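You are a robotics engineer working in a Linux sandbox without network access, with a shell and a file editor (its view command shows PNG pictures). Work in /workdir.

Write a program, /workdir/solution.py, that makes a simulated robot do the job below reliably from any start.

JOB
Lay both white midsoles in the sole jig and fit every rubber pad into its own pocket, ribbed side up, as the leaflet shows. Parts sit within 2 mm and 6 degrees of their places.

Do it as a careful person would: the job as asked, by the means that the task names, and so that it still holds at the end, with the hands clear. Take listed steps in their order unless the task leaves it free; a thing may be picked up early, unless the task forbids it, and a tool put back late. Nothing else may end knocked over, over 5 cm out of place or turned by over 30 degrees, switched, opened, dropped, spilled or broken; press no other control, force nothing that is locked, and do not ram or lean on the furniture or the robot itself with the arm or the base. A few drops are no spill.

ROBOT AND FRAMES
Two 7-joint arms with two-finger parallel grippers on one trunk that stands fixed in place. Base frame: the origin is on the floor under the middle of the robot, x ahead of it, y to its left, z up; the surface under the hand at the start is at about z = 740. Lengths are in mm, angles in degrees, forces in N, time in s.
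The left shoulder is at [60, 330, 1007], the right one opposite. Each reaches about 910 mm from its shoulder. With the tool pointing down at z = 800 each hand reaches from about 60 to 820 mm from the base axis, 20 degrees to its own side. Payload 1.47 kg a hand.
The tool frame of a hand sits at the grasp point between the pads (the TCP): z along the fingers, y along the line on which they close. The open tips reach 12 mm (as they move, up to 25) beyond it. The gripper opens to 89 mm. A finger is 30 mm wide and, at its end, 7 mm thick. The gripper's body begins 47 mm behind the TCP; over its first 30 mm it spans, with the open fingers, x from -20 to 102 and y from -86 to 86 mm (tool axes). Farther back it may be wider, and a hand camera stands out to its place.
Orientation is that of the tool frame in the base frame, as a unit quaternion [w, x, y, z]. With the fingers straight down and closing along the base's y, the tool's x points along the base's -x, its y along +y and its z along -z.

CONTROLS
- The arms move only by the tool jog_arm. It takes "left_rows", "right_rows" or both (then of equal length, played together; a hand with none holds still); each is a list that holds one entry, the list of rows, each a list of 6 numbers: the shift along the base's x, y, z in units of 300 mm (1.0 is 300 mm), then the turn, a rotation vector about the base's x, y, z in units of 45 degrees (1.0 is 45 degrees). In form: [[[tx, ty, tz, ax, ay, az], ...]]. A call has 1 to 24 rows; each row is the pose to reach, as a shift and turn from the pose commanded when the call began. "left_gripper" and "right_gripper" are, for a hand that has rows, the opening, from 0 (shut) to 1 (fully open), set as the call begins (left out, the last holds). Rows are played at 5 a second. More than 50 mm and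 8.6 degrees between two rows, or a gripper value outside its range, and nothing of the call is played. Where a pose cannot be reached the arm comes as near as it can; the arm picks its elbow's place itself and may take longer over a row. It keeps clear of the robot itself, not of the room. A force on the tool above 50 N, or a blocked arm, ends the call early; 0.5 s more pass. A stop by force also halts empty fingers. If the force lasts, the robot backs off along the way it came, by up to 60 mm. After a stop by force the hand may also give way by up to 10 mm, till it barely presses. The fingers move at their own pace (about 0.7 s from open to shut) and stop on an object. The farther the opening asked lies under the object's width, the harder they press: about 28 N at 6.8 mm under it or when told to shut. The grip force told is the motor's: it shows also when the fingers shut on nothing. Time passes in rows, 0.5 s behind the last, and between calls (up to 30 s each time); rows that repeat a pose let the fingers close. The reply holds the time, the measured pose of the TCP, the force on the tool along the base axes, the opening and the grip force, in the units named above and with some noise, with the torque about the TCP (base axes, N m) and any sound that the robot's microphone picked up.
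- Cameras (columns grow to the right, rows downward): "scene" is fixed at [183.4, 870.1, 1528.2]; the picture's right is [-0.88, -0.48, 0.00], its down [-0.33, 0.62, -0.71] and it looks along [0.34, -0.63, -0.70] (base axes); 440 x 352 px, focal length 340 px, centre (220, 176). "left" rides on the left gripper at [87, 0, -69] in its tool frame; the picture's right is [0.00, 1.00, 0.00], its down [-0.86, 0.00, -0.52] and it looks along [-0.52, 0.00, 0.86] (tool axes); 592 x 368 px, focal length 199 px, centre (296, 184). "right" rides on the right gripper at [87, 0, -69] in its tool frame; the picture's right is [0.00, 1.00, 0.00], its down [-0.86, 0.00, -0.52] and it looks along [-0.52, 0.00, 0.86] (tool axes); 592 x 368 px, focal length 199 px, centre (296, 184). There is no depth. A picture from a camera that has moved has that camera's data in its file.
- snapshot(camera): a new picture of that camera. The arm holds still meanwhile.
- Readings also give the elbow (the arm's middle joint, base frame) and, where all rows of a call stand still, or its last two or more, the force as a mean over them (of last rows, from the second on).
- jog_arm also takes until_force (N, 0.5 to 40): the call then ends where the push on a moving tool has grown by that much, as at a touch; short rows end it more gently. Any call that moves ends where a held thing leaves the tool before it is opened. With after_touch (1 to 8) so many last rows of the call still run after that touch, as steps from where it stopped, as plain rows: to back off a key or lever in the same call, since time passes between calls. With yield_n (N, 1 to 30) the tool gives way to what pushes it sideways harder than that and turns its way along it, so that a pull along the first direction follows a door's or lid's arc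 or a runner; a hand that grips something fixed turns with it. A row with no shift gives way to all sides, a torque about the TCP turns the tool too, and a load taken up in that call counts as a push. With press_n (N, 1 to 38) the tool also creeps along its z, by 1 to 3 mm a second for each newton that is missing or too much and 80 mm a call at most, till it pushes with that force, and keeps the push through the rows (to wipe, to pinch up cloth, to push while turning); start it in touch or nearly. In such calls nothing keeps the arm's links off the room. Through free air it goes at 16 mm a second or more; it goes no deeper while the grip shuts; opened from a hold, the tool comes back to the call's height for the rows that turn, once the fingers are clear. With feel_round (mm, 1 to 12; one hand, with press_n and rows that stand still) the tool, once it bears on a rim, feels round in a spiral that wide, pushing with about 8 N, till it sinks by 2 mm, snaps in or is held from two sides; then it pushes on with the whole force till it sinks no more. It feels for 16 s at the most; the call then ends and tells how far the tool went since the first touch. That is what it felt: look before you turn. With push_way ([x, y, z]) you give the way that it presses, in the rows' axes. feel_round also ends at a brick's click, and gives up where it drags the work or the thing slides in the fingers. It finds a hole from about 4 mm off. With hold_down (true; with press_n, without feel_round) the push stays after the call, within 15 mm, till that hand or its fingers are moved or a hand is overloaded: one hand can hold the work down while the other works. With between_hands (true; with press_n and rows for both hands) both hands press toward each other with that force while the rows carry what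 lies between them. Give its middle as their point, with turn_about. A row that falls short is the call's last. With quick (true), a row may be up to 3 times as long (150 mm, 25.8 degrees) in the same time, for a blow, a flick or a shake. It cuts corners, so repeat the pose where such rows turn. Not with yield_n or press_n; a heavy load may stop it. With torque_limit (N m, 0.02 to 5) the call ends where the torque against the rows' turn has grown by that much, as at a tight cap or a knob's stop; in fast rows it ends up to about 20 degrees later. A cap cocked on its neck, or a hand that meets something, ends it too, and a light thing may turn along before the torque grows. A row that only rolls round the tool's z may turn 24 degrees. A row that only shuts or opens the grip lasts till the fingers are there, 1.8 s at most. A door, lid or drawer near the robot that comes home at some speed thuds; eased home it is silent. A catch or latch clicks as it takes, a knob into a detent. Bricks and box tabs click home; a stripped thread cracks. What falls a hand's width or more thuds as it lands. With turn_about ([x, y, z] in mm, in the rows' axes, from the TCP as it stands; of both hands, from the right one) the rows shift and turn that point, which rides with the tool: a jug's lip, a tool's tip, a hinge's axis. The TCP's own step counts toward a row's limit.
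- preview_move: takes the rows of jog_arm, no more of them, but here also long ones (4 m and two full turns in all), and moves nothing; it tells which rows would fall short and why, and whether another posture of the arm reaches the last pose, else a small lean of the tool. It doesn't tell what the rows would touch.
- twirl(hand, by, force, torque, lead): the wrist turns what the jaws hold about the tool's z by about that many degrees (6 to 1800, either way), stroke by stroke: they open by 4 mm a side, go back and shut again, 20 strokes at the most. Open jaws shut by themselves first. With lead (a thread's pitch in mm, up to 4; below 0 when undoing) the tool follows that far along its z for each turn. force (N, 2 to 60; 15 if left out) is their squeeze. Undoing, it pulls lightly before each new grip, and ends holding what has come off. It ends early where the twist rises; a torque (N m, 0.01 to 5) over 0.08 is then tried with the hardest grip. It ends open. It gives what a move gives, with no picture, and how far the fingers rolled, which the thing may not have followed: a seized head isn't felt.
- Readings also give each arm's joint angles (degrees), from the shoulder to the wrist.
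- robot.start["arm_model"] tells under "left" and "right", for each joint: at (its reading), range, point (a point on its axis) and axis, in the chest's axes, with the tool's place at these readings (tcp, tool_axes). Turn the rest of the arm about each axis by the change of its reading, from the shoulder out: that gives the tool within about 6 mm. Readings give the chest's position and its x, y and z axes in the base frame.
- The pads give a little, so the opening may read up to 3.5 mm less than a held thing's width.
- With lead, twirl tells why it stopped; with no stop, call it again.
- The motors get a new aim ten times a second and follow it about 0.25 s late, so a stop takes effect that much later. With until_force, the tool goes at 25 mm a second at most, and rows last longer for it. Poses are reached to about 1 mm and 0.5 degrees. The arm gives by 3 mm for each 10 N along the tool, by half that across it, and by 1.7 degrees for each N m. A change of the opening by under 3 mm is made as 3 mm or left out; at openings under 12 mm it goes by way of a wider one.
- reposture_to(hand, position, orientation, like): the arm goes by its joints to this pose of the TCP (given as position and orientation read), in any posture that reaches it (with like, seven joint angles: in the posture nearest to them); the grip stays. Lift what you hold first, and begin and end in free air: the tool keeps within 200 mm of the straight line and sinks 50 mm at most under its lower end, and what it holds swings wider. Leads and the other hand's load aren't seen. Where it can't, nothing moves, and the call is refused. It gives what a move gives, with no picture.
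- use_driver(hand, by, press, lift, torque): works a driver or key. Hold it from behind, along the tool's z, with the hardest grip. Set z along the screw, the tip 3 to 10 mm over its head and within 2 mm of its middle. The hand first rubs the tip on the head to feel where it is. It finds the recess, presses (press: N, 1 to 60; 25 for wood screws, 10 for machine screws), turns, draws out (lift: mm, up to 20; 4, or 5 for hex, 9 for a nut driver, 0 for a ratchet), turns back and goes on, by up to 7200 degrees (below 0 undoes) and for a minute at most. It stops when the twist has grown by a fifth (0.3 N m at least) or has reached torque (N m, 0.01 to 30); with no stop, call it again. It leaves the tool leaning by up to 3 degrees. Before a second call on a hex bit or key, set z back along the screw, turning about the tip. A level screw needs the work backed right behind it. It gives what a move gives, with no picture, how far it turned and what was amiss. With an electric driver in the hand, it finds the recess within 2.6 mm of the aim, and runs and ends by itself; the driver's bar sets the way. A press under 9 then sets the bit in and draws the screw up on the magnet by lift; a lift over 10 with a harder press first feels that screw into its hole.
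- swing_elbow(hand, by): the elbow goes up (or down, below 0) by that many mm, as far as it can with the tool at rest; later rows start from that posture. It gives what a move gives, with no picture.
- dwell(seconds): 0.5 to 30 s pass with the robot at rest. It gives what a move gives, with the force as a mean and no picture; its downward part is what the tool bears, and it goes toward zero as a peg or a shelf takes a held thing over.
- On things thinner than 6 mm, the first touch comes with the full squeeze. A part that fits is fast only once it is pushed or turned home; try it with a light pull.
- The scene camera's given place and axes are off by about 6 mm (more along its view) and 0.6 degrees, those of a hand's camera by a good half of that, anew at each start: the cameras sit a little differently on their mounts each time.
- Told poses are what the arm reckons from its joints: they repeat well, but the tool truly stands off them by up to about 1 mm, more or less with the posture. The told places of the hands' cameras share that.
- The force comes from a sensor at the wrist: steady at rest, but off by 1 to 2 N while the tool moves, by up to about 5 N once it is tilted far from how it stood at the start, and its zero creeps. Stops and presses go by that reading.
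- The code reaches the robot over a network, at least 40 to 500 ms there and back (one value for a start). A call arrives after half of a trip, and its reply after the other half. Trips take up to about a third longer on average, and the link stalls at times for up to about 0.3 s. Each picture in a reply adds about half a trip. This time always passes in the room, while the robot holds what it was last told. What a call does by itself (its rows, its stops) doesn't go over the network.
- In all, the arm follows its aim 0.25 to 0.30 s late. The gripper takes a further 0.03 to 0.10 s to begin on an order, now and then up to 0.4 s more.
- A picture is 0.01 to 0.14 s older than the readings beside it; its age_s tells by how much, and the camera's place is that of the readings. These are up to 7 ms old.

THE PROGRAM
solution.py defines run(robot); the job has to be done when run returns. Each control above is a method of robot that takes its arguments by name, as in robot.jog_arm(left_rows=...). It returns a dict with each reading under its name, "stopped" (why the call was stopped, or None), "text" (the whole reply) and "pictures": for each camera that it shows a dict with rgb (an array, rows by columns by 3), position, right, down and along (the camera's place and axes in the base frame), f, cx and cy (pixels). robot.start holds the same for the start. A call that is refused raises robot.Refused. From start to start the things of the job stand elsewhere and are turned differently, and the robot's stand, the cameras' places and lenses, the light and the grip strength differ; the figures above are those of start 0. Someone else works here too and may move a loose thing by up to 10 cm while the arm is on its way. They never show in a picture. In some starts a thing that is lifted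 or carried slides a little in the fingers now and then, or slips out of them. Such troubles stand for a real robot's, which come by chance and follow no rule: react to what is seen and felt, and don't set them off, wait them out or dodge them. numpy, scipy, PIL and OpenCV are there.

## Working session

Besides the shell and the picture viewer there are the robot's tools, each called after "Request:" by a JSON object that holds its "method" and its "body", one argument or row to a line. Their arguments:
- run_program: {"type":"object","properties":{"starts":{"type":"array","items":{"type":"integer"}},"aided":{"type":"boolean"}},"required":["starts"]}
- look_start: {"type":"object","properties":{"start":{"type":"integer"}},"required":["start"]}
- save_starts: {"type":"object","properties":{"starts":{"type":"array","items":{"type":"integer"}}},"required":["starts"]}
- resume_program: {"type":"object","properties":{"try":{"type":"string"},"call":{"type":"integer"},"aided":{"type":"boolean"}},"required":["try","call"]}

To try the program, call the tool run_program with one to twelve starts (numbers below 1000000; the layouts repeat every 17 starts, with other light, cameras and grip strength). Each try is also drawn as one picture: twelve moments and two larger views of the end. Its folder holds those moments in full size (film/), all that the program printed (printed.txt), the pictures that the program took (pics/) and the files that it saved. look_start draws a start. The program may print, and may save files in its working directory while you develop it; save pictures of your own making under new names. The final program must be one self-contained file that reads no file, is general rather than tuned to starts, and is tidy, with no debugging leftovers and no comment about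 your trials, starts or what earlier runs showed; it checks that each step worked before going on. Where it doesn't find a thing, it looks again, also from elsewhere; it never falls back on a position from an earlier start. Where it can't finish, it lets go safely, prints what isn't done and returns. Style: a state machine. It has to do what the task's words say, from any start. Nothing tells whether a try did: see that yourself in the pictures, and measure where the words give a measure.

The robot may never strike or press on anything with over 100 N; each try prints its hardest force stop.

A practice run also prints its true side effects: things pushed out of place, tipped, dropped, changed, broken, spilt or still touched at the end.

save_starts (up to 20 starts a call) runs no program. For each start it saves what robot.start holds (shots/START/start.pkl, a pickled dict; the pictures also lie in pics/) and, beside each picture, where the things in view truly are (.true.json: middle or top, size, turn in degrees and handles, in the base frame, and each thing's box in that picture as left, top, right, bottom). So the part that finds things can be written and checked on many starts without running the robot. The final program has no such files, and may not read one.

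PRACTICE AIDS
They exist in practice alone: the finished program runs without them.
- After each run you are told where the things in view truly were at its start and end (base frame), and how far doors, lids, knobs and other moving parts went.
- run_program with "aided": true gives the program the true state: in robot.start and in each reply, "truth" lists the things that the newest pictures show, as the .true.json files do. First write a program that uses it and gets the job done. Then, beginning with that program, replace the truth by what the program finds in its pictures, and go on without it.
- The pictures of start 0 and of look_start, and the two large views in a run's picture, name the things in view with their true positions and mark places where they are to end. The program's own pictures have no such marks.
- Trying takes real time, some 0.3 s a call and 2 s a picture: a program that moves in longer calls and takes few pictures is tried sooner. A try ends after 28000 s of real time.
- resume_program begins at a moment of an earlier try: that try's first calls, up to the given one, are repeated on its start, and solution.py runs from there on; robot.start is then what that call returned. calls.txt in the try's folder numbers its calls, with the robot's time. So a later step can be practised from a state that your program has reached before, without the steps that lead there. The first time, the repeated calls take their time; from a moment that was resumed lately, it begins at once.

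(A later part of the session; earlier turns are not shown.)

```bash
cd /workdir && cat src/b_vision.py src/c_arm.py
```

```text
# ---------------------------------------------------------------- seeing

Fit = namedtuple('Fit', 'place quality count misfit')


def fill(mask, polygon, value):
    cv2.fillPoly(mask, [np.round(np.clip(polygon, -2e4, 2e4) * 16).astype(np.int32)], value, cv2.LINE_8, 4)


def blur(image, sigma):
    return cv2.GaussianBlur(image, (0, 0), sigma)


class Sheet:
    """A level square raster in the base frame; columns run along x, rows along y."""

    def __init__(self, centre, half, z, cell):
        self.cell, self.z, self.size = cell, z, 2 * int(half / cell) + 1
        self.origin = np.asarray(centre[:2], float) - cell * (self.size // 2)

    def points(self):
        x, y = np.meshgrid(*(start + self.cell * np.arange(self.size) for start in self.origin))
        return np.dstack([x, y, np.full_like(x, self.z)])

    def cells(self, xy):
        return (np.asarray(xy) - self.origin) / self.cell

    def xy(self, column, row):
        return self.origin + self.cell * np.array([column, row], float)


class View:
    """A picture with its camera, corrected for how the camera sits on its mount."""

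    def __init__(self, picture, mount):
        self.rgb = picture['rgb'].astype(np.float32)
        self.free = np.ones(self.rgb.shape[:2], np.uint8)
        self.focal, self.middle = picture['f'], np.array([picture['cx'], picture['cy']]) - 0.5
        axes = np.array([picture['right'], picture['down'], picture['along']], float)
        self.told = np.array(picture['position'], float), Rotation.from_matrix(axes).as_matrix()
        self.eye, self.axes = self.camera(mount)

    def camera(self, mount):
        eye, axes = self.told
        return eye + mount[:3] @ axes, rotation(mount[3:]) @ axes

    def local(self, points):
        return (points - self.eye) @ self.axes.T

    def project(self, points):
        local = self.local(points)
        return self.middle + self.focal * local[..., :2] / np.maximum(local[..., 2:], 1.0)

    def hide(self, solid, margin=2):
        """Marks what a convex solid covers as not to be used."""
        hull = cv2.convexHull(self.project(solid).astype(np.float32))[:, 0]
        cover = np.zeros_like(self.free)
        fill(cover, hull, 1)
        self.free[cv2.dilate(cover, np.ones((2 * margin + 1,) * 2, np.uint8)) > 0] = 0

    def sample(self, pixels):
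        grid = np.clip(pixels, -9, 9999).astype(np.float32)
        values = cv2.remap(self.rgb, grid, None, cv2.INTER_CUBIC, borderMode=cv2.BORDER_REPLICATE)
        return np.maximum(values, 1.0), cv2.remap(self.free, grid, None, cv2.INTER_NEAREST) > 0

    def from_above(self, sheet, slant=62):
        """The picture laid onto a level sheet, and where it is valid."""
        points = sheet.points()
        values, valid = self.sample(self.project(points))
        steep = np.linalg.norm(points[..., :2] - self.eye[:2], axis=2) < (self.eye[2] - sheet.z) * np.tan(np.radians(slant))
        return values, valid & steep

    def trace(self, edge, place, reach):
        """Looks for an edge within reach of where it should be: its points, pixels, pixel normals and weights."""
        normals = at_height(edge.normals, 0) @ attitude(place).T
        facing = ((self.eye - to_world(place, at_height(edge.points, edge.z))) * normals).sum(1) > 0
        points = at_height(edge.points, np.where(facing, edge.foot, edge.z))
        world = to_world(place, points)
        pixels = self.project(world)
        tangent = self.project(world + np.cross(attitude(place)[:, 2], normals) * 0.2) - pixels
        across = tangent[:, ::-1] * (1, -1) / (np.linalg.norm(tangent, axis=1)[:, None] + 1e-9)
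        scale = ((self.project(world + normals * 0.2) - pixels) * across).sum(1) / 0.2
        across, scale = across * np.sign(scale)[:, None], np.abs(scale)
        limit = np.clip(reach * scale, 1.2, 20)
        steps = np.arange(-np.ceil(limit.max()) - 4, np.ceil(limit.max()) + 4.1, 0.25)
        colours, valid = self.sample(pixels[:, None] + steps[:, None] * across[:, None])
        values = colours @ edge.channel / colours.mean((1, 2))[:, None]
        if edge.look in ('rise', 'fall'):
            answer = gaussian_filter1d(values, 3.0, order=1) * (8 if edge.look == 'rise' else -8)
        else:
            sigma = 4 * np.clip(0.6 * np.median(scale), 0.8, 2)
            answer = gaussian_filter1d(values, sigma, order=2) * sigma ** 2 * (2 if edge.look == 'dark' else -2)
        spread = np.abs(steps) / limit[:, None]
        best = np.where(spread <= 1, answer * (1 - 0.4 * spread ** 2), -9).argmax(1)
        before, peak, after = (answer[np.arange(len(best)), best + k] for k in (-1, 0, 1))
        offset = steps[best] + 0.25 * np.clip((after - before) / (2 * np.maximum(2 * peak - before - after, 1e-9)), -1, 1)
        seen = (valid | (np.abs(steps) > np.minimum(limit, 3)[:, None] + 1)).all(1) & valid[np.arange(len(best)), best]
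        weight = np.clip((peak - 0.015) / 0.05, 0, 1)
        return [part[seen] for part in (points, pixels + offset[:, None] * across, across, weight, scale)]


def fit_edges(views, edges, start, spread, reaches):
    """Moves a model from start until its edges meet those in the pictures; spread is the doubt in each number."""
    place, spread = np.array(start, float), np.maximum(np.array(spread, float), 1e-4)

    def traced(reach):
        return [[np.concatenate(part) for part in zip(*(view.trace(edge, place, reach) for edge in edges))]
                for view in views]

    def gaps(found, at):
        return np.concatenate([((view.project(to_world(at, points)) - pixels) * across).sum(1)
                               for view, (points, pixels, across, _, _) in zip(views, found)])

    for reach in reaches:
        found = traced(reach)
        weight, scale = (np.concatenate([part[k] for part in found]) for k in (3, 4))
        if weight.sum() < 12:
            return Fit(place, 0.0, len(weight), 9.0)
        for _ in range(3):
            gap = gaps(found, place)
            slope = np.column_stack([(gaps(found, place + step) - gap) / 0.01 for step in 0.01 * np.eye(6)])
            trust = weight / (1 + (gap / np.maximum(0.3 * reach * scale, 0.4)) ** 2) * 100 / weight.sum()
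            place = place - np.linalg.solve(slope.T @ (slope * trust[:, None]) + np.diag(spread ** -2),
                                            slope.T @ (trust * gap) + (place - start) * spread ** -2)
    found = traced(2.2)
    weight, scale = (np.concatenate([part[k] for part in found]) for k in (3, 4))
    if weight.sum() < 12:
        return Fit(place, 0.0, len(weight), 9.0)
    gap = np.abs(gaps(found, place)) / np.minimum(np.maximum(scale, 1.3), 99)
    return Fit(place, float(np.mean((gap < 0.6) & (weight > 0.3))), len(gap),
               float(np.average(np.minimum(gap, 1.2) ** 2, weights=weight)))


def band_pass(image, valid, fine, coarse):
    mask = valid.astype(np.float32)
    return mask * (blur(image * mask, fine) / (blur(mask, fine) + 1e-6)
                   - blur(image * mask, coarse) / (blur(mask, coarse) + 1e-6))


@lru_cache(maxsize=None)
def pattern(shape, cell, coarse):
    """How a part looks from above after band_pass, and the area that counts; drawn four times finer."""
    sheet = Sheet((0, 0), shape.radius + 4 * coarse, 0, cell / 4)
    image, area = np.zeros((2, sheet.size, sheet.size), np.float32)
    outline = sheet.cells(shape.outline)
    if shape.kind == 'jig':
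        fill(image, outline, -0.5)
        for bed in shape.beds:
            fill(image, sheet.cells(grown(bed, 0.9)), 0.5)
            fill(image, sheet.cells(grown(bed, -0.9)), -0.5)
    elif shape.kind == 'sole':
        fill(image, outline, 0.4)
        for pocket in shape.pockets.values():
            fill(image, sheet.cells(pocket), -0.2)
    else:
        fill(image, outline, -0.5)
        for point in shape.grooves:
            fill(image, sheet.cells(point + box(0.5, 0.9)), -1.0)
    fill(area, outline, 1)
    area = cv2.dilate(area, cv2.getStructuringElement(cv2.MORPH_ELLIPSE, (2 * int(1.2 * coarse / sheet.cell) + 1,) * 2))
    return (blur(image, 3.5) - blur(image, coarse / sheet.cell)) * area, area


def match(view, shape, sheet, yaws, coarse, channel, slant=62):
    """Slides and turns a part's pattern over the picture: (score, place) for each yaw, the best first."""
    values, valid = view.from_above(sheet, slant)
    image = np.clip(band_pass(np.log(values @ channel.astype(np.float32)), valid, 0.7, coarse / sheet.cell), -0.25, 0.25)
    fine, area = pattern(shape, sheet.cell, coarse)
    half = int((shape.radius + 1.5 * coarse) / sheet.cell)
    results = []
    for yaw in yaws:
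        c, s = 4 * heading(yaw)
        warp = np.array([[c, s, len(fine) // 2 - half * (c + s)], [-s, c, len(fine) // 2 - half * (c - s)]])
        kernel, support = (cv2.warpAffine(part, warp, (2 * half + 1,) * 2, flags=cv2.INTER_LINEAR | cv2.WARP_INVERSE_MAP)
                           for part in (fine, area))
        energy = cv2.filter2D(image ** 2 + 1e-4, -1, support, borderType=cv2.BORDER_CONSTANT)
        score = cv2.filter2D(image, -1, kernel, borderType=cv2.BORDER_CONSTANT)
        score /= np.sqrt(np.maximum(energy, 1e-4 * support.sum()) * (kernel ** 2).sum())
        _, best, _, cell = cv2.minMaxLoc(score)
        results.append((best, flat_place(sheet.xy(*cell), sheet.z - shape.height, yaw)))
    return sorted(results, key=lambda result: -result[0])


# ---------------------------------------------------------------- the arms

FULL_OPENING = 88.9
SHOULDER, WRIST_BACK, WRIST_OUT, STRETCH = np.array([60.0, 330.0, 1007.0]), 247.0, 76.0, 640.0
POINTING_DOWN = np.diag([-1.0, 1.0, -1.0])


def tip_length(opening):
    """How far the finger tips reach beyond the TCP."""
    return float(np.interp(opening, (0, 12.9, 26.9, 39.9, 52.8, 70.7, 88.9), (24.4, 25.1, 24.9, 24.3, 22.5, 18.4, 12.2)))


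def block(xs, ys, zs):
    return np.array(list(product(xs, ys, zs)), float)


def finger_solids(opening):
    """The fingers and their levers as convex solids in the tool frame."""
    tip, face = tip_length(opening), opening / 2
    solids = [block((-15, 15), (face, face + 7), (tip, tip - 12)),
              block((-15, 15), (face, face + 12.5), (tip - 11, tip - 44)),
              np.vstack([block((-16, 16), (face + 4, face + 24), (tip - 34, tip - 50)),
                         block((-16, 16), (5, min(face + 51, 86)), (-47, -62))])]
    return solids + [solid * (1, -1, 1) for solid in solids]


PALM = block((-26, 26), (-55, 55), (-47, -90))
HAND_BULK = np.vstack([block((-26, 0, 26), (-55, -20, 20, 55), (-47, -68)),
                       block((-38, 0, 38), (-55, -20, 20, 55), (-90, -120, -150)),
                       block((60, 85, 110), (-13, 13), (-63, -97)), block((-58,), (-20, 20), (-80, -117)),
                       block((-42, 0, 42), (-42, 0, 42), (-180, -215, -250, -290))])


class Pose(namedtuple('Pose', 'xyz yaw lean')):
    """A tool pose. At yaw 0 the camera rides on the robot's side; lean is the way and angle the tips swing out."""

    @property
    def axes(self):
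        return rotation((self.lean[1], -self.lean[0], 0)) @ rotation((0, 0, self.yaw)) @ POINTING_DOWN

    def moved(self, x=0.0, y=0.0, z=0.0):
        return self._replace(xyz=self.xyz + (x, y, z))

    def at_z(self, z):
        return self.moved(z=z - self.xyz[2])

    def world(self, points):
        return np.asarray(points, float) @ self.axes.T + self.xyz

    def toward(self, other, share):
        return Pose(*(a + (b - a) * share for a, b in zip(self, other)))

    def gap_to(self, other):
        return float(np.abs(np.hstack(self) - np.hstack(other)).max())

    def steps_to(self, other, stride, turn):
        angle = abs(other.yaw - self.yaw) + np.linalg.norm(other.lean - self.lean)
        count = int(max(1, np.ceil(np.linalg.norm(other.xyz - self.xyz) / stride), np.ceil(angle / turn)))
        return [self.toward(other, (k + 1) / count) for k in range(count)]

    def overhang(self, opening):
        """How far the lowest corner of the fingers lies under the TCP."""
        return self.xyz[2] - self.world(np.vstack(finger_solids(opening)[::3]))[:, 2].min()


def upright(xyz, yaw):
    return Pose(np.array(xyz, float), float(yaw), np.zeros(2))


class Arm:
    def __init__(self, robot, name):
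        self.robot, self.name, self.side = robot, name, 1 if name == 'left' else -1
        self.shoulder = SHOULDER * (1, self.side, 1)
        self.reply, self.mount = robot.start, np.zeros(6)
        turn = self.side * (self.read('joint angles')[6] + 180)
        self.aim = upright(self.read('position'), self.outward(self.read('position')) + turn)
        self.aim = self.pose
        eye, axes = View(robot.start['pictures'][name], self.mount).told
        self.eye, self.lens = (eye - self.aim.xyz) @ self.aim.axes, axes @ self.aim.axes

    def read(self, what):
        return np.array(self.reply[f'{self.name}_{what}'], float)

    @property
    def opening(self):
        return float(self.read('gripper_width'))

    @property
    def pose(self):
        axes = Rotation.from_quat(np.roll(self.read('orientation'), -1)).as_matrix()
        angle = np.degrees(np.arctan2(np.linalg.norm(axes[:2, 2]), -axes[2, 2]))
        lean = angle * heading(bearing(axes[:, 2]))
        level = Pose(np.zeros(3), 0.0, lean).axes
        yaw = -bearing(level.T @ axes[:, 0])
        return Pose(self.read('position'), self.aim.yaw + wrap(yaw - self.aim.yaw), lean)

    def outward(self, xy):
        return bearing(np.asarray(xy[:2]) - self.shoulder[:2])

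    def unwound(self, pose):
        """The same pose, with its yaw counted within the range of the wrist."""
        out = self.outward(pose.xyz)
        return pose._replace(yaw=out + self.side * (self.side * (pose.yaw - out) % 360))

    def slack(self, pose):
        """How much farther the arm could stretch, and how much farther the wrist could turn."""
        along = pose.axes[:, 2]
        wrist = pose.xyz - WRIST_BACK * along - self.shoulder
        axial = wrist @ along
        radial = np.linalg.norm(wrist - axial * along) - WRIST_OUT
        out = self.outward(pose.xyz)
        turn = self.side * (pose.yaw - out)
        sideways = abs(pose.lean @ heading(out + 90))
        return min(STRETCH - np.hypot(axial, radial), radial - 130), min(turn, 360 - turn) - 12 - sideways

    def reaches(self, pose):
        return min(self.slack(pose)) >= 0

    def play(self, poses, opening=None, **options):
        """Runs through the poses; returns why it stopped early, if it did."""
        for first in range(0, len(poses), 20):
            part, back = poses[first:first + 20], self.aim.axes.T
            rows = [np.r_[(pose.xyz - self.aim.xyz) / 300,
                          Rotation.from_matrix(pose.axes @ back).as_rotvec(degrees=True) / 45].tolist() for pose in part]
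            if opening is not None:
                options[f'{self.name}_gripper'] = float(np.clip(opening / FULL_OPENING, 0, 1))
            self.reply = self.robot.jog_arm(**{f'{self.name}_rows': [rows]}, **options)
            self.aim = part[-1]
            stopped = self.reply['stopped']
            if stopped or 'press_n' in options or self.pose.gap_to(self.aim) > 4:
                self.aim = self.pose
                return stopped or 'not there'
        return None

    def move(self, *goals, opening=None, stride=40):
        poses = []
        for begin, goal in zip((self.aim, *goals), goals):
            poses += begin.steps_to(goal, stride, 8)
        return self.play(poses + poses[-1:], opening)

    def set_opening(self, opening):
        self.play([self.aim] * 3, opening)

    def touch(self, goal, force):
        """Goes toward the goal until the tool meets something; tells whether it did."""
        return self.play(self.aim.steps_to(goal, 1.5, 8), until_force=force) is not None

    @property
    def swivel(self):
        """How far the elbow stands to the side of its upright posture."""
        return abs((self.read('elbow') - self.shoulder)[:2] @ heading(self.outward(self.aim.xyz) + 90))

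    @property
    def wound_up(self):
        return abs(self.read('joint angles')[2]) > 85

    def raise_elbow(self):
        self.reply = self.robot.swing_elbow(hand=self.name, by=300)
        self.aim = self.pose

    def reposture(self):
        """Takes up the upright posture anew; the tool swings about on the way."""
        out = self.outward(self.aim.xyz)
        like = [-self.side * out, 5, 0, 115, 0, 60, self.side * (self.aim.yaw - out) - 180]
        self.reply = self.robot.reposture_to(hand=self.name, position=self.read('position').tolist(),
                                             orientation=self.read('orientation').tolist(), like=[float(a) for a in like])
        self.aim = self.unwound(self.pose)

    def look(self):
        view = View(self.robot.snapshot(camera=self.name)['pictures'][self.name], self.mount)
        for solid in (*finger_solids(self.opening), PALM):
            view.hide(self.pose.world(solid), 1 if self.mount.any() else 7)
        return view
```

```bash
cd /workdir && cat src/d_room.py src/e_find.py exp_rec.py
```

```text
# ---------------------------------------------------------------- the room and ways through it

CRUISE = 46.0  # above the table: clears the jig with soles and pads in it
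NO_LOAD = np.zeros((0, 3))


class Room:
    """What is known of the table and the things on it."""

    def __init__(self):
        self.table, self.jig, self.leaflet = 740.0, None, None
        self.loose, self.soles, self.fitted = [], {}, set()

    def leaflet_solid(self):
        ridge = LEAFLET_HEIGHT / np.tan(np.radians(LEAFLET_LEAN))
        ends = (-LEAFLET_WIDTH / 2, LEAFLET_WIDTH / 2)
        return to_world(self.leaflet, np.vstack([block(ends, (0, LEAFLET_DEPTH), (0,)),
                                                 block(ends, (ridge,), (LEAFLET_HEIGHT,))]))

    def leaflet_gap(self, points):
        if self.leaflet is None:
            return np.inf
        x, y, z = ((points - self.leaflet[:3]) @ attitude(self.leaflet)).T
        c, s = heading(LEAFLET_LEAN)
        return np.max([z * c - y * s, np.abs(x) - LEAFLET_WIDTH / 2, z - LEAFLET_HEIGHT, y - LEAFLET_DEPTH], 0).min()

    def clear(self, pose, opening, load=NO_LOAD, margin=10.0):
        """Whether the hand and its load keep off the leaflet, and the hand's body above all that lies on the table."""
        bulk = pose.world(HAND_BULK)
        rest = pose.world(np.vstack([*finger_solids(opening), load]))
        return bulk[:, 2].min() > self.table + 38 and self.leaflet_gap(np.vstack([bulk, rest])) > margin

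    def lifted(self, pose, opening, load=NO_LOAD):
        lowest = min(pose.xyz[2] - pose.overhang(opening), pose.world(load)[:, 2].min(initial=np.inf))
        return pose.moved(z=max(0.0, self.table + CRUISE - lowest))

    def route(self, arm, goal, opening, load=NO_LOAD):
        """A way up, across and down to the goal, drawn back toward the robot where the leaflet is in the way."""
        first, last = (self.lifted(pose, opening, load) for pose in (arm.aim, goal))
        ways = []
        for back in (0, 50, 100, 170, 250):
            limit = max(max(first.xyz[0], last.xyz[0]) - back, min(first.xyz[0], last.xyz[0]) - back / 2, 400)
            corners = [first, *(pose.moved(x=min(0, limit - pose.xyz[0])) for pose in (first, last)), last]
            across = [self.lifted(pose, opening, load) for a, b in zip(corners, corners[1:])
                      if a.gap_to(b) > 0.01 for pose in a.steps_to(b, 35, 7.5)]
            if all(self.clear(pose, opening, load, 6) for pose in across):
                ways.append([first, *across, goal])
                if all(min(arm.slack(pose)) > -8 for pose in across):
                    return ways[-1]
        return ways[0] if ways else None

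    def sight(self, arm, target, height, ahead, yaws=None):
        """The pose from which the hand's camera has the target best in view, and what speaks against it."""
        out = heading(arm.outward(target))
        if yaws is None:
            yaws = arm.outward(target) + arm.side * np.arange(30, 331, 30)
        best = None, np.inf
        for lean, back, yaw in product((0, 16, 32, 44), (0, 30, 60, 100, 150), yaws):
            cost = back + 1.2 * lean + 0.06 * abs(yaw - arm.aim.yaw)
            if cost >= best[1]:
                continue
            pose = Pose(np.zeros(3), yaw, lean * out)
            eye = target + np.r_[-ahead * heading(yaw) - back * out, height]
            pose = self.lifted(pose.moved(*(eye - pose.world(arm.eye))), FULL_OPENING / 2)
            right, down, along = arm.lens @ ((target - pose.world(arm.eye)) @ pose.axes)
            in_view = abs(right) < 0.9 * along and -0.72 * along < down < 0.15 * along
            line = np.linspace(pose.world(arm.eye), target, 12)
            if in_view and arm.reaches(pose) and self.clear(pose, FULL_OPENING, margin=14) and self.leaflet_gap(line) > 4:
                best = pose, cost
        return best


# ---------------------------------------------------------------- finding things

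class Thing:
    """A loose part. Until it has been seen from near, only its kind and rough position are known."""

    def __init__(self, kind, place, score, side=None):
        self.kind, self.place, self.score, self.side = kind, place, score, side

    @property
    def shape(self):
        return shape_of(self.kind, self.side or 1)

    @property
    def footprint(self):
        if self.side is None:
            return self.place[:2] + self.shape.radius * np.array([heading(-a) for a in range(0, 360, 30)])
        return self.shape.footprint(self.place)


def find_leaflet(views, table):
    """The middle of the leaflet's front edge, found by the dark pictures on its sheet."""
    sheet = np.array(list(product(np.arange(-200.0, 201, 16), np.arange(8.0, 240, 14))))
    ink = np.max([depth_inside(patch, sheet) for patch in LEAFLET_PATCHES], 0).clip(-6, 6)
    c, s = heading(LEAFLET_LEAN)
    model = np.column_stack([sheet[:, 0], sheet[:, 1] * c, sheet[:, 1] * s])

    def scores(view, corners, yaw):
        points = at_height(corners, table)[:, None] + model @ rotation((0, 0, yaw)).T
        colours, valid = view.sample(view.project(points))
        count = valid.sum(1, keepdims=True) + 1e-6
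        a, b = ((part - (part * valid).sum(1, keepdims=True) / count) * valid for part in (-np.log(colours[..., 0]), ink))
        return (a * b).sum(1) / np.sqrt(((a * a).sum(1) + 1) * ((b * b).sum(1) + 1)) * np.sqrt(count[:, 0] / len(ink))

    centre, score = np.array([790.0, 0.0, -90.0]), 0.0
    for spans, steps in (((170, 400, 30), (20, 20, 6)), ((24, 24, 6), (4, 4, 1.5))):
        xs, ys, yaws = (np.arange(c - span, c + span + 0.1, step) for c, span, step in zip(centre, spans, steps))
        corners = np.array(list(product(xs, ys)))
        table_of_scores = np.array([np.sort([scores(view, corners, yaw) for view in views], 0)[-2:].mean(0) for yaw in yaws])
        turn, corner = np.unravel_index(table_of_scores.argmax(), table_of_scores.shape)
        centre, score = np.r_[corners[corner], yaws[turn]], table_of_scores.max()
    return flat_place(centre, table, centre[2]), score


def sheet_before(view, z, cell, half=420):
    """The stretch of table that a camera has well in view."""
    return Sheet(view.eye[:2] + 0.5 * view.axes[2, :2] * (view.eye[2] - z), half, z, cell)


def find_jig(view, sheet):
    shape = shape_of('jig')
    score, place = match(view, shape, sheet, range(0, 360, 4), 7.0, RED)[0]
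    return score, fit_edges([view], [*shape.edges, shape.rim], place, (9, 9, 5, 4, 0.7, 0.7), (9, 5, 3, 2))


def find_sole(view, side, sheet):
    shape = shape_of('sole', side)
    score, place = match(view, shape, sheet, range(0, 360, 5), 5.0, BLUE)[0]
    return score, fit_edges([view], shape.edges, place, (6, 6, 3, 4, 0.5, 0.5), (4, 2.5, 1.5))


def share_of_table(view, sheet, taken=()):
    """Each cell's colour as a share of the colour of the bare table around it, and where that is known."""
    colours, valid = view.from_above(sheet)
    bare = valid.astype(np.uint8)
    for outline in taken:
        fill(bare, sheet.cells(grown(outline, 5)), 0)
    small = (sheet.size // 4,) * 2
    logs, bare = (cv2.resize(part, small, interpolation=cv2.INTER_AREA) for part in (np.log(colours), bare.astype(np.float32)))
    weight = bare = (bare > 0.99).astype(np.float32)
    for sigma in (50, 35, 22):
        sigma /= 4 * sheet.cell
        table = blur(logs * weight[..., None], sigma) / (blur(weight, sigma)[..., None] + 1e-9)
        gap = logs - table
        weight = bare * (0.01 + ((gap.mean(2) > -0.12) & (np.ptp(gap, axis=2) < 0.2))).astype(np.float32)
    return colours / np.exp(cv2.resize(table, (sheet.size,) * 2)), valid


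def colour_cells(share, kind):
    """Where the colour is that of this kind of pad."""
    def split(colour):
        return np.log(colour.mean(-1)), colour / colour.mean(-1, keepdims=True)

    (light, tint), (own_light, own_tint) = split(share), split(np.array(COLOURS[kind]))
    off = np.linalg.norm(tint - own_tint, axis=-1)
    if kind == 'outer':
        return (off < 0.1) & (np.abs(light - own_light) < 0.24)
    if kind == 'heel':
        return (off < 0.2) & (light < own_light + 0.45)
    rival = np.min([np.linalg.norm(tint - split(np.array(other))[1], axis=-1) for other in COLOURS.values()], 0)
    return (off < 0.36) & (off <= rival) & (np.abs(light - own_light) < 0.7)


def pad_blobs(view, sheet, taken, kinds=COLOURS):
    """Patches of a pad's colour and size: (kind, xy, score)."""
    share, valid = share_of_table(view, sheet, taken)
    share = blur(share, 0.7)
    bare = (np.abs(np.log(share)).max(2) < 0.33) & valid
    blobs = []
    for kind in kinds:
        cells = cv2.morphologyEx((colour_cells(share, kind) & valid).astype(np.uint8), cv2.MORPH_OPEN, np.ones((4, 4)))
        count, labels, stats, middles = cv2.connectedComponentsWithStats(cells)
        area = cv2.contourArea(shape_of(kind).outline.astype(np.float32)) / sheet.cell ** 2
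        for label in range(1, count):
            size = np.log(stats[label, cv2.CC_STAT_AREA] / area) - 0.1
            if abs(size) < 0.9:
                away = cv2.distanceTransform((labels != label).astype(np.uint8), cv2.DIST_L2, 3) * sheet.cell
                alone = bare[(away > 7) & (away < 14)].mean()
                blobs.append((kind, sheet.xy(*middles[label]), np.exp(-size ** 2) * (0.2 + 0.8 * alone ** 2)))
    return blobs


def gather_pads(blobs, table):
    """Joins the sightings from several views. What truly lies on the table is seen at one spot from everywhere."""
    things = []
    for kind, xy, score in sorted(blobs, key=lambda blob: -blob[2]):
        same = [thing for thing in things if thing.kind == kind and np.linalg.norm(thing.place[:2] - xy) < 14]
        if same:
            same[0].place[:2] += (xy - same[0].place[:2]) * score / (same[0].score + score)
            same[0].score += score
        else:
            things.append(Thing(kind, flat_place(xy, table, 0), score))
    return things


def identify_pad(view, kind, near, z, spread=24):
    """Which of the pair lies about there, and how: (side, fit, the lead over the next best reading)."""
    sheet = Sheet(near, shape_of(kind).radius + spread, z + PAD_HEIGHT, 0.7)
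    readings = []
    for side in SIDES if kind not in ALIKE else (1,):
        shape = shape_of(kind, side)
        found = match(view, shape, sheet, range(0, 360, 5), 2.5, shape.vivid * 0.5 + GREY * 0.5)
        opposite = next(place for _, place in found if abs(wrap(place[3] - found[0][1][3])) > 150)
        for place in (found[0][1], opposite):
            readings.append((side, fit_edges([view], shape.edges, place, (4, 4, 0, 6, 0, 0), (2.5, 1.5, 1))))
    readings.sort(key=lambda reading: reading[1].misfit)
    return *readings[0], readings[1][1].misfit - readings[0][1].misfit

import pickle
class Spy:
    def __init__(s,robot): s.r=robot; s.start=robot.start; s.log=[]; s.tag=''; s.last=robot.start; s.things={}; s.note(robot.start)
    def note(s,r):
        t=r.get('truth') or []
        for x in (t['things'] if isinstance(t,dict) else t): s.things[(x['name'],tuple(x['centre']))]=x
    def jog_arm(s,**k):
        s.last=s.r.jog_arm(**k)
        if s.last['stopped']: print('STOP',s.tag,s.last['stopped'])
        return s.last
    def swing_elbow(s,**k):
        h=k['hand']; a=s.last; s.last=s.r.swing_elbow(**k);  return s.last
    def reposture_to(s,**k):
        h=k['hand']; a=s.last; s.last=s.r.reposture_to(**k); print('repo',h,a[h+'_joint angles'],s.last[h+'_joint angles'],round(s.last['t']-a['t'],1),s.last['stopped']); return s.last
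    def snapshot(s,camera):
        r=s.r.snapshot(camera=camera); s.note(r)
        s.log.append(dict(tag=s.tag,hand=camera,pic=r['pictures'][camera],reply={k:v for k,v in s.last.items() if k not in('pictures','truth','text','arm_model')})); return r
def run(robot):
    robot=Spy(robot); room=Room(); arms=[Arm(robot,n) for n in('left','right')]
    def park(a):
        p=upright((480,470*a.side,950),0); out=a.outward(p.xyz)
        go(a,p._replace(yaw=out+a.side*np.clip(a.side*(a.aim.yaw-out),40,320)))
        if a.wound_up: a.reposture()
    def go(a,p):
        w=room.route(a,p,a.opening)
        if w: w=[q for x,y in zip([a.aim]+w,w) if x.gap_to(y)>.01 for q in x.steps_to(y,40,8)]
        if w is None: print('no route',robot.tag); return False
        if a.swivel>70 and not a.wound_up: a.raise_elbow()
        why=a.play(w+w[-1:]); e=a.pose
        if why: print(why)
        err=np.linalg.norm(e.xyz-p.xyz),abs(e.yaw-p.yaw),np.linalg.norm(e.lean-p.lean)
        if max(err)>1.5: print('off',robot.tag,a.name,np.round(np.hstack(p)),np.round(err,1),np.round(a.slack(p)),a.read('joint angles'))
        return True
    for a in arms: a.move(a.aim.at_z(max(1035,a.aim.xyz[2])))
    park(arms[1])
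    for a in arms:
        for x,y,t in ((400,100,25),(660,100,25),(690,420,25),(420,420,25),(450,330,90),(690,330,90),(690,330,270)):
            p=upright((x,y*a.side,1035),0); p=p._replace(yaw=a.outward(p.xyz)+a.side*t)
            robot.tag='survey'; go(a,p); a.look()
        park(a)
    T=list(robot.things.values())
    lf=[t for t in T if t['name']=='leaflet']; print('leaflets',[(t['centre'],t['yaw']) for t in lf])
    j=[t for t in T if t['name']=='sole jig'][0]; room.jig=flat_place(j['centre'],740,j['yaw'])
    lf=min(lf,key=lambda t:abs(t['centre'][1]-j['centre'][1]))
    room.leaflet=shifted(flat_place(lf['centre'],740,lf['yaw']),(0,-96.5),0)
    for a in arms:
        c=room.jig[:3]+(0,0,12)
        for t in (40,130,230,320):
            p,cost=room.sight(a,c,190,60,[a.outward(c)+a.side*t]); robot.tag='jig'
            if p is None: print('no jig sight',a.name,t); continue
            if go(a,p): a.look()
        for t in sorted(T,key=lambda t:t['centre'][0]):
            if (t['centre'][1]>20)!=(a.side>0) or not (t['name']=='midsole' or 'pad' in t['name'] or 'plate' in t['name']): continue
            c=np.array([*t['centre'][:2],750.]); robot.tag=(t['name'],t['centre'],t['yaw'])
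            p,cost=room.sight(a,c,*((170,65) if t['name']=='midsole' else (120,20)))
            if p is None: print('no sight',robot.tag); continue
            if go(a,p): a.look()
        park(a)
    pickle.dump(dict(log=robot.log,things=T,start={k:v for k,v in robot.start.items()}),open('log.pkl','wb'))
```

View /workdir/start0/pics/000_scene.png

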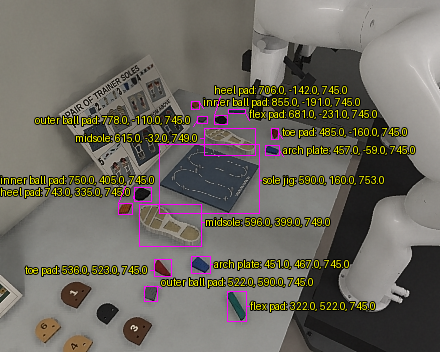

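```bash
cd /workdir && cat tab.py viz.py dev.py t7.py && python tab.py | head -80; ls runs shots | head -80
```

```text
import json,sys
for s in range(17):
    seen={}
    for c in ['scene','left','right']:
        for t in json.load(open(f'shots/{s}/pics/000_{c}.true.json'))['things']:
            seen[(t['name'],tuple(t['centre']))]=t
    print('start',s,len(seen))
    for k in sorted(seen):
        t=seen[k]; print('   ',t['name'],t['centre'],t['size'],t['yaw'],t['tilt'],t['foot_top_z'], {a:b for a,b in t.items() if a not in('name','centre','size','yaw','tilt','foot_top_z','box')} or '')
from core import *
import dev
def overlay(v,edges,place,reach=2.2,k=5,half=55,gain=1.5):
    c=np.round(v.project(to_world(place,[[0,0,5]]))[0]).astype(int)
    M=np.array([[k,0,-(c[0]-half)*k],[0,k,-(c[1]-half)*k]],float)
    im=cv2.warpAffine(np.clip(v.rgb*gain*(0.6+0.4*v.free[...,None]),0,255).astype(np.uint8),M,(2*half*k,2*half*k),flags=cv2.INTER_CUBIC)
    for e in edges:
        pts,pix,ac,w,sc=v.trace(e,place,reach)
        for a,b,ww in zip(v.project(to_world(place,pts)),pix,w):
            A=tuple(np.round(M@[*a,1]).astype(int).tolist());B=tuple(np.round(M@[*b,1]).astype(int).tolist())
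            cv2.line(im,A,B,(255,255,0) if ww>.3 else (255,0,255),1); cv2.circle(im,A,1,(0,255,0),-1)
    return im
import pickle,glob
REC=['runs/010_start1']+sorted(glob.glob('runs/011_start*'),key=lambda s:int(s.split('start')[1]))
def load(d): return pickle.load(open(d+'/log.pkl','rb'))
def mkview(l,mount=None):
    h=l['hand']; r=l['reply']; v=View(l['pic'],np.zeros(6) if mount is None else mount)
    R=Rotation.from_quat(np.roll(r[h+'_orientation'],-1)).as_matrix()
    for s in (*finger_solids(r[h+'_gripper_width']),PALM): v.hide(s@R.T+r[h+'_position'],7 if mount is None else 1)
    return v
import numpy as np, cv2, pickle
from PIL import Image
def cam(pic):
    return np.array(pic['position'],float), np.array([pic['right'],pic['down'],pic['along']],float)
def proj(pic,P):
    c,A=cam(pic); q=(np.asarray(P,float)-c)@A.T
    return np.stack([pic['cx']+pic['f']*q[...,0]/q[...,2],pic['cy']+pic['f']*q[...,1]/q[...,2]],-1)
def ortho(pic,c,yaw,z,w,h,res,off=-0.5):
    """u to the right = local x, up = local y"""
    u=(np.arange(int(w/res))+.5)*res-w/2; v=h/2-(np.arange(int(h/res))+.5)*res
    U,V=np.meshgrid(u,v); a=np.radians(yaw)
    P=np.stack([c[0]+U*np.cos(a)-V*np.sin(a),c[1]+U*np.sin(a)+V*np.cos(a),0*U+z],-1)
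    px=(proj(pic,P)+off).astype(np.float32)
    return cv2.remap(pic['rgb'],px[...,0],px[...,1],cv2.INTER_CUBIC)
def grid(ims,n):
    h=max(i.shape[0] for i in ims); w=max(i.shape[1] for i in ims)
    W=np.zeros((h*((len(ims)+n-1)//n),w*n,3),np.uint8)
    for k,i in enumerate(ims): W[(k//n)*h:(k//n)*h+i.shape[0],(k%n)*w:(k%n)*w+i.shape[1]]=i
    return W
def save(im,name='m1.png'): Image.fromarray(im).save(name)
from scipy.spatial.transform import Rotation as Rot
def corrected(pic,d):
    c,A=cam(pic); p=dict(pic); A2=Rot.from_rotvec(np.radians(d[3:])).as_matrix()@A
    p['position']=c+d[:3]@A; p['right'],p['down'],p['along']=A2
    return p
def load15():
    L=pickle.load(open('runs/005_start15/log.pkl','rb'));T=pickle.load(open('runs/005_start15/T.pkl','rb'))
    Q,D,K=pickle.load(open('jig_outline.pkl','rb'))
    for l in L: l['pic']=corrected(l['pic'],D[l['hand']])
    return L,T,Q
from viz import *
import time,sys
np.set_printoptions(linewidth=200,suppress=True,precision=2)
for d in REC:
    D=load(d); S=[l for l in D['log'] if l['tag']=='survey']; V=[mkview(S[i]) for i in (0,1,2,3,7,8,9,10)]; T=D['things']
    tl=[t for t in T if t['name']=='leaflet'][0]; room=Room(); room.leaflet=shifted(flat_place(tl['centre'],740,tl['yaw']),(0,-96.5),0)
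    tj=[t for t in T if t['name']=='sole jig'][0]
    t0=time.time()
    for v in V: v.hide(room.leaflet_solid(),3)
    J=[find_jig(v,sheet_before(v,752,2.5)) for v in V]; t1=time.time()
    print(d,'jig',[(round(s,2),round(f.quality,2),f.count,int(np.abs(f.place[:2]-tj['centre'][:2]).max()),int(abs(wrap(f.place[3]-tj['yaw'])))) for s,f in sorted(J,key=lambda x:-x[0])[:5]])
    for side in SIDES:
        J=[find_sole(v,side,sheet_before(v,758,2.5)) for v in V]
        print('   sole',side,[(round(s,2),round(f.quality,2),f.count,int(min(np.abs(f.place[:2]-t['centre'][:2]).max()+abs(wrap(f.place[3]-t['yaw'])) for t in T if t['name']=='midsole'))) for s,f in sorted(J,key=lambda x:-x[0])[:6]])
    t2=time.time()
    taken=[shape_of('jig').footprint(flat_place(tj['centre'],740,tj['yaw']))]+[turned(box(40,105),t['yaw'])+t['centre'][:2] for t in T if t['name']=='midsole']
    P=gather_pads([b for v in V for b in pad_blobs(v,sheet_before(v,746,2.0),taken)],740); t3=time.time()
    good=[];bad=[]
    for p in P:
        e=min(np.linalg.norm(p.place[:2]-t['centre'][:2]) for t in T if t['name'].split()[0]==p.kind and t['name']!='heel lift')
        (good if e<16 else bad).append((p.kind,round(float(p.score),1),int(e)) if e<16 else (p.kind,round(float(p.score),1),p.place[:2].astype(int).tolist()))
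    print('   pads',len(good),sorted(good,key=lambda x:x[1])[:3],max(g[2] for g in good),'bad',sorted([b for b in bad if b[1]>.4],key=lambda x:-x[1])[:4],len(bad),np.round([t1-t0,t2-t1,t3-t2],1))
    if len(sys.argv)>1: break
start 0 15
    arch plate [451.0, 467.0, 745.0] [31.0, 44.0, 10.0] -98.0 0 [740.0, 750.0] 
    arch plate [457.0, -59.0, 745.0] [31.0, 44.0, 10.0] -91.0 0 [740.0, 750.0] 
    flex pad [322.0, 522.0, 745.0] [68.0, 32.0, 10.0] 160.0 0 [740.0, 750.0] 
    flex pad [681.0, -231.0, 745.0] [68.0, 32.0, 10.0] 11.0 0 [740.0, 750.0] 
    heel pad [706.0, -142.0, 745.0] [43.0, 46.0, 10.0] -112.0 0 [740.0, 750.0] 
    heel pad [743.0, 335.0, 745.0] [43.0, 46.0, 10.0] 177.0 0 [740.0, 750.0] 
    inner ball pad [750.0, 405.0, 745.0] [33.0, 35.0, 10.0] 122.0 0 [740.0, 750.0] 
    inner ball pad [855.0, -191.0, 745.0] [33.0, 35.0, 10.0] -113.0 0 [740.0, 750.0] 
    midsole [596.0, 399.0, 749.0] [80.0, 210.0, 18.0] -91.0 0 [740.0, 758.0] 
    midsole [615.0, -32.0, 749.0] [80.0, 210.0, 18.0] -97.0 0 [740.0, 758.0] 
    outer ball pad [522.0, 590.0, 745.0] [31.0, 34.0, 10.0] 97.0 0 [740.0, 750.0] 
    outer ball pad [778.0, -110.0, 745.0] [31.0, 34.0, 10.0] 101.0 0 [740.0, 750.0] 
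    sole jig [590.0, 160.0, 753.0] [230.0, 250.0, 26.0] -90.0 0 [740.0, 766.0] 
    toe pad [485.0, -160.0, 745.0] [55.0, 31.0, 10.0] 137.0 0 [740.0, 750.0] 
    toe pad [536.0, 523.0, 745.0] [55.0, 31.0, 10.0] -37.0 0 [740.0, 750.0] 
start 1 15
    arch plate [550.0, -283.0, 745.0] [31.0, 44.0, 10.0] -58.0 0 [740.0, 750.0] 
    arch plate [702.0, 308.0, 745.0] [31.0, 44.0, 10.0] 170.0 0 [740.0, 750.0] 
    flex pad [704.0, -361.0, 745.0] [68.0, 32.0, 10.0] 23.0 0 [740.0, 750.0] 
    flex pad [768.0, 319.0, 745.0] [68.0, 32.0, 10.0] -79.0 0 [740.0, 750.0] 
    heel pad [715.0, 206.0, 745.0] [43.0, 46.0, 10.0] -13.0 0 [740.0, 750.0] 
    heel pad [765.0, -276.0, 745.0] [43.0, 46.0, 10.0] 96.0 0 [740.0, 750.0] 
    inner ball pad [442.0, 354.0, 745.0] [33.0, 35.0, 10.0] -91.0 0 [740.0, 750.0] 
    inner ball pad [619.0, -333.0, 745.0] [33.0, 35.0, 10.0] -120.0 0 [740.0, 750.0] 
    midsole [562.0, 200.0, 749.0] [80.0, 210.0, 18.0] -79.0 0 [740.0, 758.0] 
    midsole [611.0, -176.0, 749.0] [80.0, 210.0, 18.0] -95.0 0 [740.0, 758.0] 
    outer ball pad [597.0, 344.0, 745.0] [31.0, 34.0, 10.0] 62.0 0 [740.0, 750.0] 
    outer ball pad [755.0, -11.0, 745.0] [31.0, 34.0, 10.0] 160.0 0 [740.0, 750.0] 
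    sole jig [590.0, 10.0, 753.0] [230.0, 250.0, 26.0] -90.0 0 [740.0, 766.0] 
    toe pad [363.0, 187.0, 745.0] [55.0, 31.0, 10.0] 69.0 0 [740.0, 750.0] 
    toe pad [889.0, -348.0, 745.0] [55.0, 31.0, 10.0] 83.0 0 [740.0, 750.0] 
start 2 16
    arch plate [522.0, 514.0, 745.0] [31.0, 44.0, 10.0] -96.0 0 [740.0, 750.0] 
    arch plate [635.0, -132.0, 745.0] [31.0, 44.0, 10.0] -57.0 0 [740.0, 750.0] 
    flex pad [327.0, 282.0, 745.0] [68.0, 32.0, 10.0] 147.0 0 [740.0, 750.0] 
    flex pad [563.0, -281.0, 745.0] [68.0, 32.0, 10.0] -7.0 0 [740.0, 750.0] 
    heel pad [409.0, -247.0, 745.0] [43.0, 46.0, 10.0] -34.0 0 [740.0, 750.0] 
    heel pad [636.0, 399.0, 745.0] [43.0, 46.0, 10.0] 22.0 0 [740.0, 750.0] 
    inner ball pad [380.0, 127.0, 745.0] [33.0, 35.0, 10.0] 28.0 0 [740.0, 750.0] 
    inner ball pad [750.0, 424.0, 745.0] [33.0, 35.0, 10.0] 42.0 0 [740.0, 750.0] 
    leaflet [885.0, 123.0, 873.0] [420.0, 193.0, 265.0] -89.0 0 [740.0, 1005.0] 
    midsole [478.0, -93.0, 749.0] [80.0, 210.0, 18.0] -89.0 0 [740.0, 758.0] 
    midsole [590.0, 302.0, 749.0] [80.0, 210.0, 18.0] -93.0 0 [740.0, 758.0] 
    outer ball pad [743.0, 338.0, 745.0] [31.0, 34.0, 10.0] -128.0 0 [740.0, 750.0] 
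    outer ball pad [757.0, -161.0, 745.0] [31.0, 34.0, 10.0] 38.0 0 [740.0, 750.0] 
    sole jig [590.0, 110.0, 753.0] [230.0, 250.0, 26.0] -90.0 0 [740.0, 766.0] 
    toe pad [600.0, 543.0, 745.0] [55.0, 31.0, 10.0] 37.0 0 [740.0, 750.0] 
    toe pad [893.0, -174.0, 745.0] [55.0, 31.0, 10.0] -143.0 0 [740.0, 750.0] 
start 3 15
    arch plate [489.0, 475.0, 745.0] [31.0, 44.0, 10.0] 17.0 0 [740.0, 750.0] 
    arch plate [494.0, -136.0, 745.0] [31.0, 44.0, 10.0] -95.0 0 [740.0, 750.0] 
    flex pad [710.0, -132.0, 745.0] [68.0, 32.0, 10.0] 2.0 0 [740.0, 750.0] 
    flex pad [785.0, 516.0, 745.0] [68.0, 32.0, 10.0] 152.0 0 [740.0, 750.0] 
    heel pad [595.0, 474.0, 745.0] [43.0, 46.0, 10.0] 156.0 0 [740.0, 750.0] 
    heel pad [713.0, -208.0, 745.0] [43.0, 46.0, 10.0] -59.0 0 [740.0, 750.0] 
    inner ball pad [448.0, 589.0, 745.0] [33.0, 35.0, 10.0] -67.0 0 [740.0, 750.0] 
    inner ball pad [812.0, -92.0, 745.0] [33.0, 35.0, 10.0] 128.0 0 [740.0, 750.0] 
    midsole [497.0, -30.0, 749.0] [80.0, 210.0, 18.0] -86.0 0 [740.0, 758.0] 
    midsole [608.0, 340.0, 749.0] [80.0, 210.0, 18.0] -94.0 0 [740.0, 758.0] 
    outer ball pad [355.0, 389.0, 745.0] [31.0, 34.0, 10.0] 25.0 0 [740.0, 750.0] 
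    outer ball pad [425.0, -147.0, 745.0] [31.0, 34.0, 10.0] 134.0 0 [740.0, 750.0] 
    sole jig [590.0, 160.0, 753.0] [230.0, 250.0, 26.0] -90.0 0 [740.0, 766.0] 
    toe pad [608.0, -170.0, 745.0] [55.0, 31.0, 10.0] -93.0 0 [740.0, 750.0] 
    toe pad [613.0, 601.0, 745.0] [55.0, 31.0, 10.0] 69.0 0 [740.0, 750.0] 
start 4 16
    arch plate [424.0, -281.0, 745.0] [31.0, 44.0, 10.0] -92.0 0 [740.0, 750.0] 
    arch plate [679.0, 314.0, 745.0] [31.0, 44.0, 10.0] -136.0 0 [740.0, 750.0] 
    flex pad [406.0, 314.0, 745.0] [68.0, 32.0, 10.0] -173.0 0 [740.0, 750.0] 
    flex pad [634.0, -396.0, 745.0] [68.0, 32.0, 10.0] -2.0 0 [740.0, 750.0] 
    heel lift [500.0, 478.0, 743.0] [53.0, 56.0, 7.0] -88.0 0 [740.0, 747.0] 
    heel pad [770.0, -425.0, 745.0] [43.0, 46.0, 10.0] 113.0 0 [740.0, 750.0] 
    heel pad [822.0, 382.0, 745.0] [43.0, 46.0, 10.0] 14.0 0 [740.0, 750.0] 
    inner ball pad [584.0, -337.0, 745.0] [33.0, 35.0, 10.0] 23.0 0 [740.0, 750.0] 
    inner ball pad [793.0, 248.0, 745.0] [33.0, 35.0, 10.0] -32.0 0 [740.0, 750.0] 
    midsole [590.0, -224.0, 749.0] [80.0, 210.0, 18.0] -94.0 0 [740.0, 758.0] 
    midsole [594.0, 197.0, 749.0] [80.0, 210.0, 18.0] -99.0 0 [740.0, 758.0] 
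    outer ball pad [343.0, -134.0, 745.0] [31.0, 34.0, 10.0] -150.0 0 [740.0, 750.0] 
    outer ball pad [379.0, 161.0, 745.0] [31.0, 34.0, 10.0] 44.0 0 [740.0, 750.0] 
    sole jig [590.0, -40.0, 753.0] [230.0, 250.0, 26.0] -90.0 0 [740.0, 766.0] 
runs:
002_start1
003_start0
004_start0
005_start15
006_start15
007_start15
008_start15
009_start1
010_start1
011_start0
011_start11
011_start13
011_start14
011_start16
011_start2
011_start3
011_start4
011_start5
011_start6
011_start8
011_start9

shots:
0
1
10
11
12
13
14
15
16
2
3
4
5
6
7
8
9Traceback (most recent call last):
  File "/workdir/tab.py", line 9, in <module>
    t=seen[k]; print('   ',t['name'],t['centre'],t['size'],t['yaw'],t['tilt'],t['foot_top_z'], {a:b for a,b in t.items() if a not in('name','centre','size','yaw','tilt','foot_top_z','box')} or '')
               ~~~~~^^^^^^^^^^^^^^^^^^^^^^^^^^^^^^^^^^^^^^^^^^^^^^^^^^^^^^^^^^^^^^^^^^^^^^^^^^^^^^^^^^^^^^^^^^^^^^^^^^^^^^^^^^^^^^^^^^^^^^^^^^^^^^^^^^^^^^^^^^^^^^^^^^^^^^^^^^^^^^^^^^^^^^^^^^^^^^^^
BrokenPipeError: [Errno 32] Broken pipe
```

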